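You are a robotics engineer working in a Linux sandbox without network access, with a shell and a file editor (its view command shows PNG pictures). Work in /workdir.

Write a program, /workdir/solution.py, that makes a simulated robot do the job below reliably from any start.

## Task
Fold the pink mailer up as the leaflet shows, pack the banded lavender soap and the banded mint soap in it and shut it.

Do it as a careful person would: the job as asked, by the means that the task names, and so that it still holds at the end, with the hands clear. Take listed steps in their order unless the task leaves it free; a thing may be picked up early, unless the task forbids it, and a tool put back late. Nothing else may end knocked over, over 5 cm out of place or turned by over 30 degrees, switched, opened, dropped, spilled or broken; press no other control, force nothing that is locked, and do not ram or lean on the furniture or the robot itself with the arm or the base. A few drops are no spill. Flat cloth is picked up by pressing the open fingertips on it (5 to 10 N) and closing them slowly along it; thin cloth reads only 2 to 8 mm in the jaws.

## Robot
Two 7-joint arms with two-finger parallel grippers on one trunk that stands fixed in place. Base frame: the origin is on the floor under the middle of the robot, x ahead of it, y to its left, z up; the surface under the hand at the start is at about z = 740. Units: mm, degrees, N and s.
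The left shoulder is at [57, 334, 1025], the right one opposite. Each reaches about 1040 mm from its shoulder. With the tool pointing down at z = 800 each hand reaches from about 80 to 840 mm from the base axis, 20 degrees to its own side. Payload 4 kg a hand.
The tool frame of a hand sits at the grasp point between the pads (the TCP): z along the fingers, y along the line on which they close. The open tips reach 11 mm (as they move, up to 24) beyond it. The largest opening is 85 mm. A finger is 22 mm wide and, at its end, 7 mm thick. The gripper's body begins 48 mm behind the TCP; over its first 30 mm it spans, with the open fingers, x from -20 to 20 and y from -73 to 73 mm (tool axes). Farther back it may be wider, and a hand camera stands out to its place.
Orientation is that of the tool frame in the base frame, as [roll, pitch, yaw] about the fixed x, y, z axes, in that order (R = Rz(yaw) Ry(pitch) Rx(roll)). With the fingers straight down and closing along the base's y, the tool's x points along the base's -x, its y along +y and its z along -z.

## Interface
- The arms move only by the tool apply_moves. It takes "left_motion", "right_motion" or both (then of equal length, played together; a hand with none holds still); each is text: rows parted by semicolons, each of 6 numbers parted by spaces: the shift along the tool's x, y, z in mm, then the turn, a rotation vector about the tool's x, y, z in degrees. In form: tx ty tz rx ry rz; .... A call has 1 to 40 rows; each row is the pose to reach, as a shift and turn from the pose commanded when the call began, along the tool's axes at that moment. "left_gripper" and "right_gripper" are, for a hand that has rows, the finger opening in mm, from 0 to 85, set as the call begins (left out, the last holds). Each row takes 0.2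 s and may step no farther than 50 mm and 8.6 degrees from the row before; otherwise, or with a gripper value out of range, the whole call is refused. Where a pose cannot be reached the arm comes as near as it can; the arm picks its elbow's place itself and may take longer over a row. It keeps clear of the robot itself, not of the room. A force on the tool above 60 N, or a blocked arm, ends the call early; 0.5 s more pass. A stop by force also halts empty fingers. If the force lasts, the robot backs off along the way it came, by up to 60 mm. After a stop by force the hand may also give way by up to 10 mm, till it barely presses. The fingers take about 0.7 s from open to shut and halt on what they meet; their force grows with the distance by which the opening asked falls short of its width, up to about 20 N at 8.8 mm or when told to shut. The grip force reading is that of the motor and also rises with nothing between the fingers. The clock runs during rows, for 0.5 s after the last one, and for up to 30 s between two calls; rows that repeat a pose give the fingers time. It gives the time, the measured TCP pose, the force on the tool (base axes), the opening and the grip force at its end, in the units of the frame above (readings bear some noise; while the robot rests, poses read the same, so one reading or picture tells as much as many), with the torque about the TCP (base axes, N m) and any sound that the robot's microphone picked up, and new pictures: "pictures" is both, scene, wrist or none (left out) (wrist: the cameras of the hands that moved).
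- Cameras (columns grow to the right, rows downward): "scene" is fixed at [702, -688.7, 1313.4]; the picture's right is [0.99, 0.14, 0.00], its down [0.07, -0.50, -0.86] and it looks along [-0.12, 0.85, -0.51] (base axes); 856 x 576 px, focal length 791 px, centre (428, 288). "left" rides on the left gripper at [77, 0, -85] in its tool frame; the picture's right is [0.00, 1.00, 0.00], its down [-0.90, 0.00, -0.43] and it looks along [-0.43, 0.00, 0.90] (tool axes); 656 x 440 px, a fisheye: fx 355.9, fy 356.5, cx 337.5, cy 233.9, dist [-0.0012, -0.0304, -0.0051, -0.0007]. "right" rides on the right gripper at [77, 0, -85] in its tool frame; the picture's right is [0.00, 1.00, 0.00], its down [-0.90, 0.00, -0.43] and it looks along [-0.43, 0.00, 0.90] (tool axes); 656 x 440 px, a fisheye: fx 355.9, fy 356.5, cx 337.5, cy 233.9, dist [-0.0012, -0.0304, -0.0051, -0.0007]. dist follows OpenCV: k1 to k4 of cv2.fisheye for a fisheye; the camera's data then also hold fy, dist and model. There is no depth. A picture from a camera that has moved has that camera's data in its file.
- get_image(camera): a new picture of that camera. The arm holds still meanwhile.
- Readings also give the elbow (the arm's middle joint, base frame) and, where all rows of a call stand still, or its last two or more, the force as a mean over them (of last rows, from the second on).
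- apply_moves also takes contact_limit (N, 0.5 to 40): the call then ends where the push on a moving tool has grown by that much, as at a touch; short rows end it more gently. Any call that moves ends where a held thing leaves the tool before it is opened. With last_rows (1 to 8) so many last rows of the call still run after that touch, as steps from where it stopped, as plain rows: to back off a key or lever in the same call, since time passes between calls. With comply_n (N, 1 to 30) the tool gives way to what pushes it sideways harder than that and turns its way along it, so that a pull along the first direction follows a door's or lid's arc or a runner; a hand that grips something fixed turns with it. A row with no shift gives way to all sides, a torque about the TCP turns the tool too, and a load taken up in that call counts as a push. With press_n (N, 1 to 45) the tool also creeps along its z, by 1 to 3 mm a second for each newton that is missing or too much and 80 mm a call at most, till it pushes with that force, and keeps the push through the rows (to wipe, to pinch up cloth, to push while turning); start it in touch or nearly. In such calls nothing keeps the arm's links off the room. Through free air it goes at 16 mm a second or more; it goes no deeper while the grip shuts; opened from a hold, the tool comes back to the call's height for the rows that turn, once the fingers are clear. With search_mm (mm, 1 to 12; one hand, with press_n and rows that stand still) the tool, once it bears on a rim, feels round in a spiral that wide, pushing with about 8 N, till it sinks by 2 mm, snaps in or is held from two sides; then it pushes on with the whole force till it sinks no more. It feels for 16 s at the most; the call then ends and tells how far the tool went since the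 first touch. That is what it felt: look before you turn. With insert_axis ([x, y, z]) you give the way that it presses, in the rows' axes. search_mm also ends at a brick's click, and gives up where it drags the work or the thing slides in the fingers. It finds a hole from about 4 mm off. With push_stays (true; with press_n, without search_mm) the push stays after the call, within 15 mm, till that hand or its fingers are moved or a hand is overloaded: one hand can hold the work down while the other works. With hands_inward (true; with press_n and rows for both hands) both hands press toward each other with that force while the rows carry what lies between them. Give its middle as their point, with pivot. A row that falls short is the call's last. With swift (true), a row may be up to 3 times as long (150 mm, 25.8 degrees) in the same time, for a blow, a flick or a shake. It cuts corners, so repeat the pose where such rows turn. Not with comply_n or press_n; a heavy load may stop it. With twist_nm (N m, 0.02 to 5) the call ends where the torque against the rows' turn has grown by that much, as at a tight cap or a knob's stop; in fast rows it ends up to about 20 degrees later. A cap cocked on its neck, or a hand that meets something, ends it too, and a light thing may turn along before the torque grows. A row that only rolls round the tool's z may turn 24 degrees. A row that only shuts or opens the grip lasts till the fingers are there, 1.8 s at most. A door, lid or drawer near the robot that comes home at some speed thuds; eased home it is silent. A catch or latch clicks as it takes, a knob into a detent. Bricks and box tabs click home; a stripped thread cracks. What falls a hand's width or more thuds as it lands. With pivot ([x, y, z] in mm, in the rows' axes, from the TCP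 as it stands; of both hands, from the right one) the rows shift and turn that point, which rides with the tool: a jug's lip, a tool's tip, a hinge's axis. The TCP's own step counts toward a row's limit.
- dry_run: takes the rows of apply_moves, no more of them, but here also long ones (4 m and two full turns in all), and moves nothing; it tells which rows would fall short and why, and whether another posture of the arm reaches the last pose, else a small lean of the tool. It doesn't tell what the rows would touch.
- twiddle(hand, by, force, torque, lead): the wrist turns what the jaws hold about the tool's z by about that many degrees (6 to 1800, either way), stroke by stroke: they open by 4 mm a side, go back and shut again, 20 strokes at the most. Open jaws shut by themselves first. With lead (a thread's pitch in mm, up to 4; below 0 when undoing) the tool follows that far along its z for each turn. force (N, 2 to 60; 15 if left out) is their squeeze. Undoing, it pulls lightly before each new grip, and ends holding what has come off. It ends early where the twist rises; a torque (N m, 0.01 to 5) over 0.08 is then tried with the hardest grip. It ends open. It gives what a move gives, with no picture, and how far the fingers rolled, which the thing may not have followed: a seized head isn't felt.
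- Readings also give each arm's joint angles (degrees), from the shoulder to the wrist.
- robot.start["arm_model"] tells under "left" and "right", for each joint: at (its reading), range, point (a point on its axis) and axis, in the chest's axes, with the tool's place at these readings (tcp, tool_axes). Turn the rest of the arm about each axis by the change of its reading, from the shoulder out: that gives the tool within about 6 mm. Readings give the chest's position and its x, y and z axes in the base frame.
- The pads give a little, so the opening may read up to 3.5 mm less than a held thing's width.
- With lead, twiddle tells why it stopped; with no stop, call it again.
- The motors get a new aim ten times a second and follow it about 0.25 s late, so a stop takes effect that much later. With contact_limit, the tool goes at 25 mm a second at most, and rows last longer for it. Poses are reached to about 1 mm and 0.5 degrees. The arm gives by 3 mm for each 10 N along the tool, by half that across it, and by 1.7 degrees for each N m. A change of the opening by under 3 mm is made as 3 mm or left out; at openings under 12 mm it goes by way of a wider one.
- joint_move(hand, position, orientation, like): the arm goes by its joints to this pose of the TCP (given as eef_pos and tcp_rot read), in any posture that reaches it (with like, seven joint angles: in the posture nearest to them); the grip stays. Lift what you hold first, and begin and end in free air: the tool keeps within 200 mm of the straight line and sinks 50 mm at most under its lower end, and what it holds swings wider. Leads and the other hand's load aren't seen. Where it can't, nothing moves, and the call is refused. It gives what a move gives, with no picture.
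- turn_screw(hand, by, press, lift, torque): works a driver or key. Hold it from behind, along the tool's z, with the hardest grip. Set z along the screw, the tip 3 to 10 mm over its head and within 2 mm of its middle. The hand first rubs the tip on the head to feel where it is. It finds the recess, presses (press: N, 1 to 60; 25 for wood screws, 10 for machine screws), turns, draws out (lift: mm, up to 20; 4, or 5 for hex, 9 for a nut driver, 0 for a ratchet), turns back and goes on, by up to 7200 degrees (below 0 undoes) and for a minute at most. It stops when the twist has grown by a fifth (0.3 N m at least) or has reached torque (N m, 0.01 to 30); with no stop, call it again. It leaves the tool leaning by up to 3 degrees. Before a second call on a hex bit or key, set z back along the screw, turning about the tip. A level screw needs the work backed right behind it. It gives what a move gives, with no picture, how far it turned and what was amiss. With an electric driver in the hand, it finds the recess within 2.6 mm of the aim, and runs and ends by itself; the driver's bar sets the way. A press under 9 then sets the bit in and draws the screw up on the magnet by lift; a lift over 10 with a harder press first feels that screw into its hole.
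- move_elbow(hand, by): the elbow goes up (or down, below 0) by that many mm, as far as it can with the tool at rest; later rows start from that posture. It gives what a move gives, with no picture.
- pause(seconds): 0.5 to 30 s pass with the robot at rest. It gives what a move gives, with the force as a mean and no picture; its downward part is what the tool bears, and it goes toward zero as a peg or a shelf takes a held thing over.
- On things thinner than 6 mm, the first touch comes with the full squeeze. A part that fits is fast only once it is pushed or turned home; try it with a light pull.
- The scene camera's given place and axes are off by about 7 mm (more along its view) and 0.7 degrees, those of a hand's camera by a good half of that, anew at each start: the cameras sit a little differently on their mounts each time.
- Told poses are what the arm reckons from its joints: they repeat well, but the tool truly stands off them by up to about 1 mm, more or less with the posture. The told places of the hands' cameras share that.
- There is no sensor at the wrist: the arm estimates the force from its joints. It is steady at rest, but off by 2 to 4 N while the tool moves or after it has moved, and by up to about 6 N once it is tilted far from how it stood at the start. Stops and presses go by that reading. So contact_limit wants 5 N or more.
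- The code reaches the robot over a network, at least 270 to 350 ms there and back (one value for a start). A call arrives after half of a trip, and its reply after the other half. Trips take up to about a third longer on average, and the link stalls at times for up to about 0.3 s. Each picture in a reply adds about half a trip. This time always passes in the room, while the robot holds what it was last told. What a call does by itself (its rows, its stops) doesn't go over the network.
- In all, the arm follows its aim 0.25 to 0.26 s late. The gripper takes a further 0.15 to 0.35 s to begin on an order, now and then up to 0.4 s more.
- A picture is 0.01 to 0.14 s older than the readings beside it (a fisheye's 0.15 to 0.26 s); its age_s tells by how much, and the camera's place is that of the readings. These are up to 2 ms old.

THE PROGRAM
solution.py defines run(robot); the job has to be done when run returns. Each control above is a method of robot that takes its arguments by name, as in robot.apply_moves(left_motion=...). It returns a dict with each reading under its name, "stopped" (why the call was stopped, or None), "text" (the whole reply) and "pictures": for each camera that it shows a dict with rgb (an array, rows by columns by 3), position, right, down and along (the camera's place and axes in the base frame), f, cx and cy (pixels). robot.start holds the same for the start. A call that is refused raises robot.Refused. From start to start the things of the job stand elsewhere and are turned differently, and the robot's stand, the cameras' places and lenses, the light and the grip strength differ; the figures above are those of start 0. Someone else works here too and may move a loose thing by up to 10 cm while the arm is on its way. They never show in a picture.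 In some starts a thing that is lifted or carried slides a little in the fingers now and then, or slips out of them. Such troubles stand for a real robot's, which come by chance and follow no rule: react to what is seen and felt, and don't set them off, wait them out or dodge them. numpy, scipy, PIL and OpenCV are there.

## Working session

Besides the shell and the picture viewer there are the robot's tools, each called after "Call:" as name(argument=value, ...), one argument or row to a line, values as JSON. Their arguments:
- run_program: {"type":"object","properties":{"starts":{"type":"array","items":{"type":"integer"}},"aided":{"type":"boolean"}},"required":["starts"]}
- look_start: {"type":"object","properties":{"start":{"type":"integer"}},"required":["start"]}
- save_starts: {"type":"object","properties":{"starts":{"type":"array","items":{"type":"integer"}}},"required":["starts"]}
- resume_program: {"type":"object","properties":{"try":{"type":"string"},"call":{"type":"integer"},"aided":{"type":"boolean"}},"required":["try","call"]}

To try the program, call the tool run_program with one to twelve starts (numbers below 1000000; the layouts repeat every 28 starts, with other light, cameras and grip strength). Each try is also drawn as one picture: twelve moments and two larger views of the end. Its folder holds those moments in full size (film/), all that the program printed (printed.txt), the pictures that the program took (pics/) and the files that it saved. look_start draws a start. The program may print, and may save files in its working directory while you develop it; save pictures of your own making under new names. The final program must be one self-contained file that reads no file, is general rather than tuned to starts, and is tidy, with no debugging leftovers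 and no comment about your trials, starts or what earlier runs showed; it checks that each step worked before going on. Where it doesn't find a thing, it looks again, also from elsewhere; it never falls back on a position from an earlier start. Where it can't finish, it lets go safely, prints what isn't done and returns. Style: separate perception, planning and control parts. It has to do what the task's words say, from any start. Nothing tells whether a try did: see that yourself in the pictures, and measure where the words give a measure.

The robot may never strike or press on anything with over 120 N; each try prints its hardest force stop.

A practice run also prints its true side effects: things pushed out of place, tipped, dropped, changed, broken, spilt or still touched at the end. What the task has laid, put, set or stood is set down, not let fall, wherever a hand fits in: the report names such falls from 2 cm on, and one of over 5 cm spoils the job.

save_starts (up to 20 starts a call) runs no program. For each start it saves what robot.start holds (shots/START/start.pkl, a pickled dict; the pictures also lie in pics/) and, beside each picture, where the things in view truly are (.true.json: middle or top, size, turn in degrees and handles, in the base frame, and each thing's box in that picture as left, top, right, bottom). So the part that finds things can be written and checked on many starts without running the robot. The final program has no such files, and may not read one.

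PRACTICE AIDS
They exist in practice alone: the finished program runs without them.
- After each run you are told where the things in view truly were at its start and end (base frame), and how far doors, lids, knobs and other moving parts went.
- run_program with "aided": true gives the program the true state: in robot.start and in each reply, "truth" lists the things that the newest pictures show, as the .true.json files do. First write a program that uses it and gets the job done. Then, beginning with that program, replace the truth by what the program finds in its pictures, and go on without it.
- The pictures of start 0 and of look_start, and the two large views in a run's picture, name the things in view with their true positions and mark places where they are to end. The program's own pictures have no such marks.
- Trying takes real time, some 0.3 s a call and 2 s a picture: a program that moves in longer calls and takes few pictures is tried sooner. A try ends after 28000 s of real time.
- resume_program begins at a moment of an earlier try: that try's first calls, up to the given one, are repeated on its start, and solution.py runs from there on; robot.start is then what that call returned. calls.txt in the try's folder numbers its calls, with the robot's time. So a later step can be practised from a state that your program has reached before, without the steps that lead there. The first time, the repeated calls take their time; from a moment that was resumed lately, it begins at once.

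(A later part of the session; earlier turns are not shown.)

```bash
cd /workdir && ls && cat mk && cat dev/xlib.py dev/ylib.py
```

```text
dev
mk
pics
runs
shots
solution.py
start0
tmp
#!/bin/bash
cd /workdir; cat dev/xlib.py dev/model.py dev/ylib.py dev/klib.py "$@" > /workdir/solution.py
import numpy as np, time, pickle
from scipy.spatial.transform import Rotation as Rot
np.set_printoptions(precision=1, suppress=True, linewidth=200)
HANDS=('left','right')
def pose(p=(0,0,0),R=np.eye(3)):
    T=np.eye(4); T[:3,:3]=R; T[:3,3]=p; return T
def rot(axis,deg):
    a=np.array({'x':(1,0,0),'y':(0,1,0),'z':(0,0,1)}[axis] if isinstance(axis,str) else axis,float)
    return Rot.from_rotvec(a/np.linalg.norm(a)*np.radians(deg)).as_matrix()
def inv(T): return pose(-T[:3,:3].T@T[:3,3],T[:3,:3].T)
def rvec(R): return np.degrees(Rot.from_matrix(R).as_rotvec())
def between(A,B,t):
    return pose(A[:3,3]*(1-t)+B[:3,3]*t, A[:3,:3]@Rot.from_rotvec(np.radians(rvec(A[:3,:3].T@B[:3,:3]))*t).as_matrix())
DOWN=np.diag([-1.,1,-1])
def reach(w):
    # fingertip distance beyond the TCP for an opening w
    y=37-(85-w)/2
    return 11+np.sqrt(57.5**2-y*y)-44
LOG=[]
class SystemExit_(Exception): pass
def run(robot):
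    try: main(robot)
    except SystemExit_: print('ABORT')

class Bot:
    def __init__(s,robot):
        s.r=robot; s.last=robot.start; s.cmd={h:s.at(h) for h in HANDS}; s.n=0; s.depth=0
        s.grip={h:s.last[h+'_grip_width'] for h in HANDS}; s.T={}; s.note(robot.start)
    def note(s,o):
        for t in (o.get('truth') or []): s.T[t['name']]=t
    def at(s,h): return pose(s.last[h+'_eef_pos'],Rot.from_euler('xyz',s.last[h+'_tcp_rot'],degrees=True).as_matrix())
    def go(s,left=None,right=None,lg=None,rg=None,step=40,turn=8,hold=0,**kw):
        P={h:([v] if isinstance(v,np.ndarray) else list(v)) for h,v in (('left',left),('right',right)) if v is not None}
        G={'left':lg,'right':rg}
        n=max([len(v) for v in P.values()]+[1])
        for h in HANDS:
            if G[h] is not None and h not in P: P[h]=[s.cmd[h]]*n
        rows={h:[] for h in P}; prev={h:s.cmd[h] for h in P}
        for i in range(n):
            k=1
            for h in P:
                d=inv(prev[h])@P[h][min(i,len(P[h])-1)]
                k=max(k,int(np.ceil(np.linalg.norm(d[:3,3])/step-1e-6)),int(np.ceil(np.linalg.norm(rvec(d[:3,:3]))/turn-1e-6)))
            for h in P:
                B=P[h][min(i,len(P[h])-1)]
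                rows[h]+=[between(prev[h],B,(j+1)/k) for j in range(k)]; prev[h]=B
        for h in P: rows[h]+=[prev[h]]*hold
        N=len(rows[h])
        for a in range(0,N,40):
            args=dict(kw)
            if a+40<N: args.pop('pictures',None)
            for h in P:
                I=inv(s.cmd[h]); txt=[]
                for T in rows[h][a:a+40]:
                    d=I@T; txt.append(' '.join('%.3f'%v for v in np.r_[d[:3,3],rvec(d[:3,:3])]))
                args[h+'_motion']='; '.join(txt)
                if G[h] is not None and a==0: args[h+'_gripper']=float(G[h]); s.grip[h]=G[h]
            o=s.r.apply_moves(**args); s.last=o; s.n+=1; s.note(o)
            LOG.append((dict(s.cmd),{h:rows[h][a:a+40] for h in P},{k:v for k,v in o.items() if k!='pictures'}))
            pickle.dump(LOG,open('log.pkl','wb'))
            if 'out of reach' in o['text']:
                print([l for l in o['text'].split('\n') if 'out of reach' in l or 'joint angles' in l]); raise SystemExit_()
            for h in P: s.cmd[h]=rows[h][min(a+39,N-1)]
            if o['stopped'] and 'left the tool' in o['stopped'] and s.depth<3:
                k=int(o['stopped'].split('row ')[1].split()[0])-1
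                for h in P: s.cmd[h]=s.at(h)
                s.depth+=1; print('  (left the tool)')
                o=s.go(**{h:rows[h][a+k:] for h in P},step=step,turn=turn,**kw); s.depth-=1
                return o
            if o['stopped'] or 'press_n' in kw:
                if o['stopped']: print('  STOP',o['stopped'])
                for h in P: s.cmd[h]=s.at(h)
                break
        extra=[l for l in o['text'].split('\n') if not l.startswith(('time_s','left_','right_','chest','left joints allow','right joints allow'))]
        if extra: print('  TEXT',extra)
        return o
    def look(s,c='scene'):
        o=s.r.get_image(camera=c); s.note(o); s.n+=1; return o
    def show(s,tag='',M=None,who=HANDS):
        o=s.last; out='%s [%d] t=%.0f'%(tag,s.n,o['time_s'])
        for h in HANDS:
            e=inv(s.cmd[h])@s.at(h); p=np.array(o[h+'_eef_pos']); F=np.array(o[h+'_force']); e3=s.at(h)[:3,3]-s.cmd[h][:3,3]
            if M is not None: p=(inv(M)@np.r_[p,1])[:3]; F=M[:3,:3].T@F; e3=M[:3,:3].T@e3
            f=lambda v:','.join('%.1f'%x for x in v)
            if h in who: out+=' %s e(%s) F(%s) w%.0f'%(h[0].upper(),f(e3),f(F),o[h+'_grip_width'])
        print(out,'|',s.angles())
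    def angles(s):
        m=s.T.get('pink mailer',{})
        new=[t['name'] for t in s.last.get('truth') or []]
        ab=lambda n:''.join(w[0] for w in n.split()[2:]).upper()
        return '%d,%d,%d y%d t%d '%(*m['centre'],m['yaw'],m['tilt'])+' '.join('%s=%.0f%s'%(ab(n),t['now'],'' if n in new else '?') for n,t in sorted(s.T.items()) if 'now' in t and n.startswith('pink') and abs(t['now'])>=1)
    def frame(s):
        m=s.T['pink mailer']; return pose([m['centre'][0],m['centre'][1],740],rot('z',m['yaw']))
# ---- hand poses in the mailer frame
def swing_twist(R):
    """tool rotation -> (lean rotation vector, heading of the tool's x) with R = lean * Rz(heading-180) * DOWN"""
    up=-R[:,2]; ax=np.cross([0,0,1],up); n=np.linalg.norm(ax)
    lean=ax/n*np.arctan2(n,up[2]) if n>1e-9 else np.zeros(3)
    x=Rot.from_rotvec(-lean).apply(R[:,0]); return lean,np.degrees(np.arctan2(x[1],x[0]))
def heading(h,R):
    mid=180+(137 if h=='left' else -137)
    return mid+(swing_twist(R)[1]-mid+180)%360-180
def swing(h,A,B,n):
    la,lb=swing_twist(A[:3,:3])[0],swing_twist(B[:3,:3])[0]; a,b=heading(h,A[:3,:3]),heading(h,B[:3,:3])
    return [pose(A[:3,3]+(B[:3,3]-A[:3,3])*t,Rot.from_rotvec(la+(lb-la)*t).as_matrix()@rot('z',a+(b-a)*t-180)@DOWN) for t in np.arange(1,n+1)/n]
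def nsteps(h,A,B):
    la,lb=swing_twist(A[:3,:3])[0],swing_twist(B[:3,:3])[0]; a,b=heading(h,A[:3,:3]),heading(h,B[:3,:3])
    return int(np.ceil(max(1,np.linalg.norm(B[:3,3]-A[:3,3])/45,np.hypot(a-b,np.degrees(np.linalg.norm(la-lb)))/7.5)))
def up(T,dz): return pose((0,0,dz))@T
def at_height(T,z): return up(T,max(0,z-T[2,3]))
def tool(p,cam,lean=np.eye(3),w=0,off=(0,0,0)):
    """tool pose with the point off (tool axes, from the middle between the fingertips) at p"""
    return pose(p,lean@rot('z',cam-180)@DOWN)@pose(-np.array(off,float)-(0,0,reach(w)))
def lowest(T,w):
    return min((T@[x,y,reach(w),1])[2] for x in(-11,11) for y in(-w/2-7.5,w/2+7.5))
def travel0(b,left=None,right=None,lg=None,rg=None,z=860,**kw):
    G={h:v for h,v in(('left',left),('right',right)) if v is not None}
    A={h:at_height(b.cmd[h],z) for h in G}; B={h:at_height(G[h],z) for h in G}
    n=max(nsteps(h,A[h],B[h]) for h in G)
    P={h:[A[h]]+swing(h,A[h],B[h],n)+[G[h]] for h in G}
    if lg is not None or rg is not None:
        b.go(**{h:P[h][:1] for h in G},step=45); P={h:P[h][1:] for h in G}
    return b.go(**P,lg=lg,rg=rg,step=45,**kw)
def true_frame(b):
    loc={'':(0,0),'front wall':(0,-54),'back wall':(0,54),'lid':(0,119)}
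    for s,n in((1,'right'),(-1,'left')):
        loc.update({n+' outer wall':(88*s,0),n+' wall top':(153.2*s,0),n+' inner wall':(160.1*s,0),n+' front ear':(85*s,-86.8),n+' back ear':(85*s,86.8),n+' lid wing':(77*s,170)})
    A=[];B=[]
    for n,p in loc.items():
        t={u['name']:u for u in b.last['truth']}.get(('pink mailer '+n).strip())
        if t: A.append(p); B.append(t['pivot' if n else 'centre'][:2])
    A=np.array(A,float);B=np.array(B,float); a=A-A.mean(0); c=B-B.mean(0)
    yaw=np.degrees(np.arctan2((a[:,0]*c[:,1]-a[:,1]*c[:,0]).sum(),(a*c).sum())); R=rot('z',yaw)
    return pose((*(B.mean(0)-R[:2,:2]@A.mean(0)),740),R)
SIDE={'left':-1,'right':1}; OTHER={'left':'right','right':'left'}
def leaning(toward,deg): return rot((-np.sin(np.radians(toward)),np.cos(np.radians(toward)),0),deg)
def hold_pose(h,x,y,lean=40,w=0,cam=90,toward=None):
    T=tool((x,y,0),cam,leaning(90-90*SIDE[h] if toward is None else toward,lean),w); return up(T,3-lowest(T,w))
def hold(b,M,h,T,force=28):
    b.go(**{h:[up(M@T,4),up(M@T,-force/2.8-1.5)]},step=20,hold=1)
    miss=force-b.last[h+'_force'][2]
    if miss>5: b.go(**{h:up(b.cmd[h],-min(miss/2.8,5))})
def unhold(b,h,dz=25):
    b.go(**{h:[up(b.cmd[h],10),up(b.cmd[h],dz)]})
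class Crease:
    """origin on the crease at table level, X outward along the flat panel"""
    def __init__(s,M,x,y,out,cam_in,w=20):
        s.F=M@pose((x,y,0),rot('z',out)); s.k=1 if cam_in else -1; s.w=w; s.h=w/2+7.5
    def finger(s,X,Z,f=0,up=0,yaw=0,roll=0,pitch=0,Y=0):
        lean=rot('y',pitch)@rot('z',yaw)@rot('x',roll)
        return s.F@tool((X,Y+f*s.h,Z),90+90*s.k,lean,s.w,(11*s.k,s.k*f*s.h,-up))
    def push(s,th,L,up=12,pitch=0,pre=0,Y=0):
        t=np.radians(th); over=th+pitch>90; r=(L-up if over else L)-pre
        return s.finger(r*np.cos(t)+1.5*np.sin(t),1.5+r*np.sin(t)-1.5*np.cos(t),0,0 if over else up,pitch=pitch,Y=Y)
def pry(b,h,c,L,a=1,pre=6,rise=8,curl=130,yaw=6,rows=2,split=False,dz=-0.5):
    """lift an edge by the friction of one finger and hand it over to the face of the other"""
    roll=lambda z:a*np.degrees(np.arcsin(z/(2*c.h)))
    b.go(**{h:[c.finger(L+8,8,a,yaw=yaw*a),c.finger(L+4,dz,a,yaw=yaw*a),c.finger(L-pre,dz,a,yaw=yaw*a)]},step=6); b.show('pre',b.M,(h,))
    P=[c.finger(L-pre-z*z/curl,z+dz,a,yaw=yaw*a,roll=roll(z)) for z in np.arange(1,rows+1)*rise/rows]
    X=L-pre-rise**2/curl; T=P[-1]
    if split: b.go(**{h:P},turn=8.5); b.show('A',b.M,(h,)); P=[]
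    def spin(T,f): p=np.array([X,f*c.h,rise]); return c.F@pose(p,rot('z',-yaw*a))@pose(-p)@inv(c.F)@T
    P.append(spin(T,a)); P.append(spin(P[-1],-a))
    b.go(**{h:P},turn=8.5); b.show('B',b.M,(h,))
    return roll(rise)
```

```bash
cd /workdir && cat dev/klib.py dev/steps.py dev/e6.py dev/e6s.py dev/e3.py dev/try.py
```

```text
def rodr(a,t):
    K=np.array([[0,-a[2],a[1]],[a[2],0,-a[0]],[-a[1],a[0],0]]); return np.eye(3)+np.sin(t)*K+(1-np.cos(t))*K@K
class Kin:
    def __init__(s,start,h):
        m=start['arm_model'][h]; C=np.array(start['chest axes']).T; c=np.array(start['chest position'])
        s.at=np.array(m['at']); s.P=np.array(m['point'])@C.T+c; s.A=np.array(m['axis'])@C.T; s.A/=np.linalg.norm(s.A,axis=1)[:,None]
        s.T=np.eye(4); s.T[:3,3]=C@m['tcp']+c; s.T[:3,:3]=Rot.from_matrix(C@np.array(m['tool_axes']).T).as_matrix()
        s.lo,s.hi=np.array(m['range']).T
    def fk(s,q):
        R=np.eye(3); t=np.zeros(3); P=np.zeros((7,3)); A=np.zeros((7,3))
        for i in range(7):
            P[i]=R@s.P[i]+t; A[i]=R@s.A[i]
            r=rodr(s.A[i],np.radians(q[i]-s.at[i])); t=t+R@(s.P[i]-r@s.P[i]); R=R@r
        T=np.eye(4); T[:3,:3]=R@s.T[:3,:3]; T[:3,3]=R@s.T[:3,3]+t
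        return T,P,A
    def solve(s,G,q,upright=False,n=12):
        q=np.array(q,float)
        for i in range(n):
            T,P,A=s.fk(q); J=np.vstack([np.cross(A,T[:3,3]-P).T,A.T*300])
            e=np.r_[G[:3,3]-T[:3,3],np.radians(rvec(G[:3,:3]@T[:3,:3].T))*300]; err=np.linalg.norm(e)
            if upright: J=np.vstack([J,np.eye(7)[2]*300]); e=np.r_[e,-np.radians(q[2])*300]
            if np.linalg.norm(e)<0.05: break
            d=np.degrees(J.T@np.linalg.solve(J@J.T+4*np.eye(len(e)),e)); q+=d/max(1,np.abs(d).max()/25)
        return q,err
    def posture(s,G):
        w=G[:3,3]-310*G[:3,2]-s.P[1]; az=np.degrees(np.arctan2(w[1],w[0]))*s.A[0][2]
        q,err=s.solve(G,[az,35,0,90,0,55,0],True,60); q=(q+180)%360-180
        alt=(q+[0,0,0,0,180,-2*q[5],180]+180)%360-180
        m=lambda q:np.minimum(q-s.lo,s.hi-q).min()
        return (q if abs(q[4])<110 and m(q)>5 or m(q)>m(alt) else alt),err
def jmove(b,h,T):
    q,err=b.kin[h].posture(T)
    o=b.r.joint_move(hand=h,position=T[:3,3].tolist(),orientation=Rot.from_matrix(T[:3,:3]).as_euler('xyz',degrees=True).tolist(),like=q.tolist())
    b.last=o; b.n+=1; b.note(o); b.cmd[h]=T
    d=np.array(o[h+'_joint angles'])-q
    if err>1 or np.abs(d).max()>8 or o['stopped']: print('  jmove',h,'err',err,'want',q,'got',np.array(o[h+'_joint angles']),o['stopped'])
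def travel(b,left=None,right=None,lg=None,rg=None,z=860,order=HANDS,**kw):
    if not hasattr(b,'kin'): b.kin={h:Kin(MODEL if 'arm_model' not in b.r.start else b.r.start,h) for h in HANDS}
    G={h:v for h,v in(('left',left),('right',right)) if v is not None}
    if any(b.cmd[h][2,3]<z-1 for h in G): b.go(**{h:at_height(b.cmd[h],z) for h in G},step=45)
    for h in order:
        if h in G: jmove(b,h,at_height(G[h],z))
    return b.go(**G,lg=lg,rg=rg,step=45,**kw)
def fresh(b,c='scene'):
    b.look(c); b.M=true_frame(b); return b.M
def ang(b,n): return b.T['pink mailer '+n]['now']
def mv(b,h,T,w=None,z=860,**kw): return travel(b,**{h:T,h[0]+'g':w},z=z,**kw)
def front(b):
    M=b.M; c=Crease(M,35,-54,-90,False); L=64.5; R_=('right',)
    H=hold_pose('left',25,5,45)
    travel(b,left=up(M@H,20),right=c.finger(L+8,20),lg=0,rg=20,pictures='both'); hold(b,M,'left',H,30)
    roll=pry(b,'right',c,L,a=-1,pre=8,rise=8)
    P=[]
    for th,k in((11,.75),(17,.5),(23,.25),(30,0)):
        t=np.radians(th); P.append(c.finger(L*np.cos(t)+1.5*np.sin(t)-8,1.5+L*np.sin(t)-1.5*np.cos(t),1,7,6*k,roll*k))
    b.go(right=P+[c.push(t,L,up=7+5*(t-30)/60,pre=7*(90-t)/60) for t in np.linspace(37,88,8)]+[c.push(t,L) for t in np.linspace(88,30,5)]); b.show('rel',M,R_)
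    H=hold_pose('left',-35,25,40); unhold(b,'left'); b.go(left=up(M@H,20)); hold(b,M,'left',H,25)
    b.go(right=[c.push(t,L) for t in np.linspace(30,150,12)],hold=1); b.show('push',M,R_)
    b.go(right=[c.push(t,L) for t in np.linspace(150,65,8)]); b.show('rel',M,R_)
    unhold(b,'left')
def back1(b):
    M=b.M; c=Crease(M,77,183,0,True,12); L=55; R_=('right',)
    H=hold_pose('left',15,-8,28,cam=20)
    travel(b,left=up(M@H,80),right=c.finger(L+8,20),lg=0,rg=12,pictures='both',order=('right','left')); hold(b,M,'left',H,30); b.show('hold',M)
    roll=pry(b,'right',c,L,a=1,pre=3.5,rise=6,curl=1e9)
    def under(th,r,u,pitch,k=0,inw=0):
        t=np.radians(th); return c.finger(L-inw,r*np.sin(t),-1,u,-6*k,roll*k,pitch,Y=54+r*np.cos(t)-183+c.h)
    def tip(th,x,h):
        t=np.radians(th); r=120; return c.finger(x-77,r*np.sin(t)+h*np.cos(t),-1,0,pitch=55,Y=54+r*np.cos(t)-h*np.sin(t)-183+c.h)
    b.go(right=[under(th,116,u,p,k,i) for th,u,p,k,i in((6,5,8,.7,3.5),(9,5,22,.3,3.5),(13,8,37,0,4),(17,18,48,0,7))]+[tip(5,104,14),tip(5,94,11)]); b.show('*under',M,R_)
    if ang(b,'right lid wing')<8: raise SystemExit_()
    b.go(right=[tip(12,91,9),tip(20,88,7),tip(30,85,4),tip(40,82,2)]); b.show('40',M,R_)
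    b.go(right=[tip(th,80,0) for th in(50,60,70)]); b.show('*70',M,R_)
    b.go(right=[tip(th,80,0) for th in(80,90)],pictures='both'); b.show('*90',M)
    b.go(right=[tip(th,85,0) for th in np.linspace(80,32,5)]+[tip(30,175,0)]); b.show('rel',M,R_)
    unhold(b,'left',80)
def outline(w):
    """points on the edges of the fingers, from the tips back (tool frame)"""
    r=reach(w); d=np.arange(0,100,2.); hy=np.interp(d,[0,37,38,48,75,88],[7.5,7.5,20,31,55-w/4,64-w/2])+w/2; hx=np.interp(d,[0,37,38,70,72],[11,11,14,14,19])
    return np.vstack([np.c_[a*hx,k*hy,r-d] for a in(1,-1) for k in(1,-1)])
def back2(b):
    M=b.M; R_=('right',); a=ang(b,'back wall')
    H=hold_pose('left',-165,-5,35,w=70,cam=0,toward=180)
    def P(th,x,v,lean,bend=0,az=0):
        t=np.radians(th); l=np.radians(th+bend); k=np.array([0,54+65*np.cos(t),1.5+65*np.sin(t)]); n=np.array([0,np.sin(l),-np.cos(l)])
        T=tool(k+(x,0,0)+(v-65)*np.array([0,np.cos(l),np.sin(l)]),180,leaning(az,lean),0)
        Q=outline(0)@T[:3,:3].T+T[:3,3]; Q=Q[Q[:,0]<max(100,x+15)]
        return M@pose(n*(1.5-((Q-k)@n).min()))@T
    travel(b,left=up(M@H,20),right=P(a-12,190,120,55),lg=70,rg=0,z=900); hold(b,M,'left',H,30); b.show('hold',M)
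    b.go(right=[P(a-12,85,115,55)]+[P(t,85,115,55,8) for t in np.linspace(a,100,6)]); b.show('*100',M)
    path=[(100,85,115,55,8),(108,82,108,50,8),(116,75,100,42,7),(124,65,88,32,6),(132,55,72,22,4),(140,45,55,15,0),(147,45,50,15,0)]
    b.go(right=[P(*p) for p in path[1:4]]); b.show('*124',M,R_)
    b.go(right=[P(*p) for p in path[4:]],hold=1,pictures='both'); b.show('*147',M)
    b.go(right=[P(*p) for p in path[::-1]]+[P(t,85,115,55,5) for t in(90,80,70)]+[P(66,190,120,55)]); b.show('rel',M,R_)
    unhold(b,'left')
def main(robot):
    b=Bot(robot)
    fresh(b); back1(b); fresh(b); back2(b); fresh(b)
def main(robot):
    b=Bot(robot)
    fresh(b); front(b); fresh(b); back1(b); fresh(b); back2(b); fresh(b)
def main(robot):
    b=Bot(robot); M=b.frame(); R_=('right',)
    def P(x,y,z,yaw=0,R=np.eye(3),off=(0,0,0),w=0): return M@pose((x,y,z),R@rot('z',90+yaw)@DOWN)@pose(-np.array(off)-(0,0,reach(w)-0.2))
    ang=lambda n:b.T['pink mailer right '+n]['now']
    def H(x,z,l): return P(x,0,z,90,rot('y',-l),(-11,0,0),50)
    b.go(left=[P(-100,0,200,45),H(55,40,35)],right=[P(250,0,200,-45),P(250,0,60,-90)],lg=50,rg=20,pictures='wrist')
    b.go(left=H(55,6,35),right=P(250,0,15,-90)); b.go(left=H(55,3,35)@pose((0,0,8)),hold=2); b.show('hold',M)
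    # frame of finger contact: side +1 -> mailer +y finger
    def C(x,z,side,up,yaw,roll,pitch=0):
        Rm=rot('y',pitch)@rot('z',yaw)@rot('x',roll)
        R0=rot('z',0)@DOWN
        off=np.array([11,0,-up])+R0.T@np.array([0,17*side,0])
        return P(x,17*side,z,-90,Rm,off,20)
    pre=3
    b.go(right=[C(232,0.5,1,0,7,0)]); b.go(right=C(222-pre,0.3,1,0,7,0),step=4); b.show('pre',M)
    b.go(right=[C(222-pre-h*h/130,0.3+h,1,0,7,np.degrees(np.arcsin(h/34))) for h in (4,8,12)]); b.show('A',M)
    T0=b.cmd['right']; roll=np.degrees(np.arcsin(12/34))
    def spin(T,p,R): return M@pose(p,R)@pose(-np.array(p))@inv(M)@T
    T1=spin(T0,(218,17,12),rot('z',-7)); T2=spin(T1,(218,-17,12),rot('z',-7))
    b.go(right=[T1,T2]); b.show('B',M,R_)
    def tip(a):
        t=np.radians(np.cumsum([a,.6*a,.55*a])); return 88+np.array([65,7,62])@np.cos(t),1.5+np.array([65,7,62])@np.sin(t)
    path=[]
    for a,pre,yaw,roll,pitch in ((5,2.5,-7,12,3),(7,2,-7,5,10),(9,2,-5,0,17),(11,1,-2,0,25),(13,1,0,0,33),(15,0,0,0,40)):
        x,z=tip(a); path.append(C(x-pre,z,-1,12,yaw,roll,pitch))
    b.go(right=path,pictures='wrist'); b.show('ramp',M,R_)
    last=15
    for top in (25,35,45,55):
        b.go(right=[C(*tip(a),-1,12,0,0,40) for a in np.linspace(last,top,6)]); b.show('up %d'%top,M,R_)
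        b.go(right=[C(*tip(a),-1,12,0,0,40) for a in np.linspace(top,11,6)]); b.show('down',M,R_); last=11
    def push(th,r):
        t=np.radians(th)
        return C(88+r*np.cos(t)+1.5*np.sin(t),1.5+r*np.sin(t)-1.5*np.cos(t),-1,0,0,0,40)
    a=ang('outer wall')
    if a<20: return
    b.go(left=[H(55,15,35),H(10,15,50),H(10,5,50),H(10,3,50)@pose((0,0,8))])
    b.go(right=C(165,18,-1,0,0,0,40))
    r=58
    for th in (75,90,105):
        b.go(right=[push(t,r) for t in np.linspace(20,th,10)]); b.show('push %d'%th,M,R_)
        b.go(right=[push(t,r) for t in np.linspace(th,max(20,th-60),5)]); b.show('rel',M,R_)
    b.go(right=b.cmd['right'],hold=39,pictures='both'); b.show('later',M,R_)
#!/usr/bin/env python3
"""try.py x y yaw [k]: runs solution.py on the replica; b.show tags starting with * are drawn"""
import sys,os,time,numpy as np,cv2
sys.path.insert(0,'/workdir/dev'); from sim import Sim
os.chdir('/workdir/tmp'); x,y,yaw=map(float,sys.argv[1:4]); G={'__name__':'sol'}
exec(compile(open('/workdir/solution.py').read(),'solution.py','exec'),G)
S=Sim(x,y,yaw,physics='k' not in sys.argv[4:]); t=time.time(); ims=[]; show=G['Bot'].show
def hook(b,tag='',*a,**k):
    show(b,tag,*a,**k)
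    if tag.startswith('*'): ims.append(cv2.putText(S.draw(),tag,(4,16),0,.55,(0,0,0))); S.contacts(True)
G['Bot'].show=hook
try: G['run'](S)
finally:
    if ims: cv2.imwrite('/workdir/tmp/a.png',np.vstack(ims[-4:]))
    print('sim %.0f s, real %.0f s'%(S.t,time.time()-t))
```

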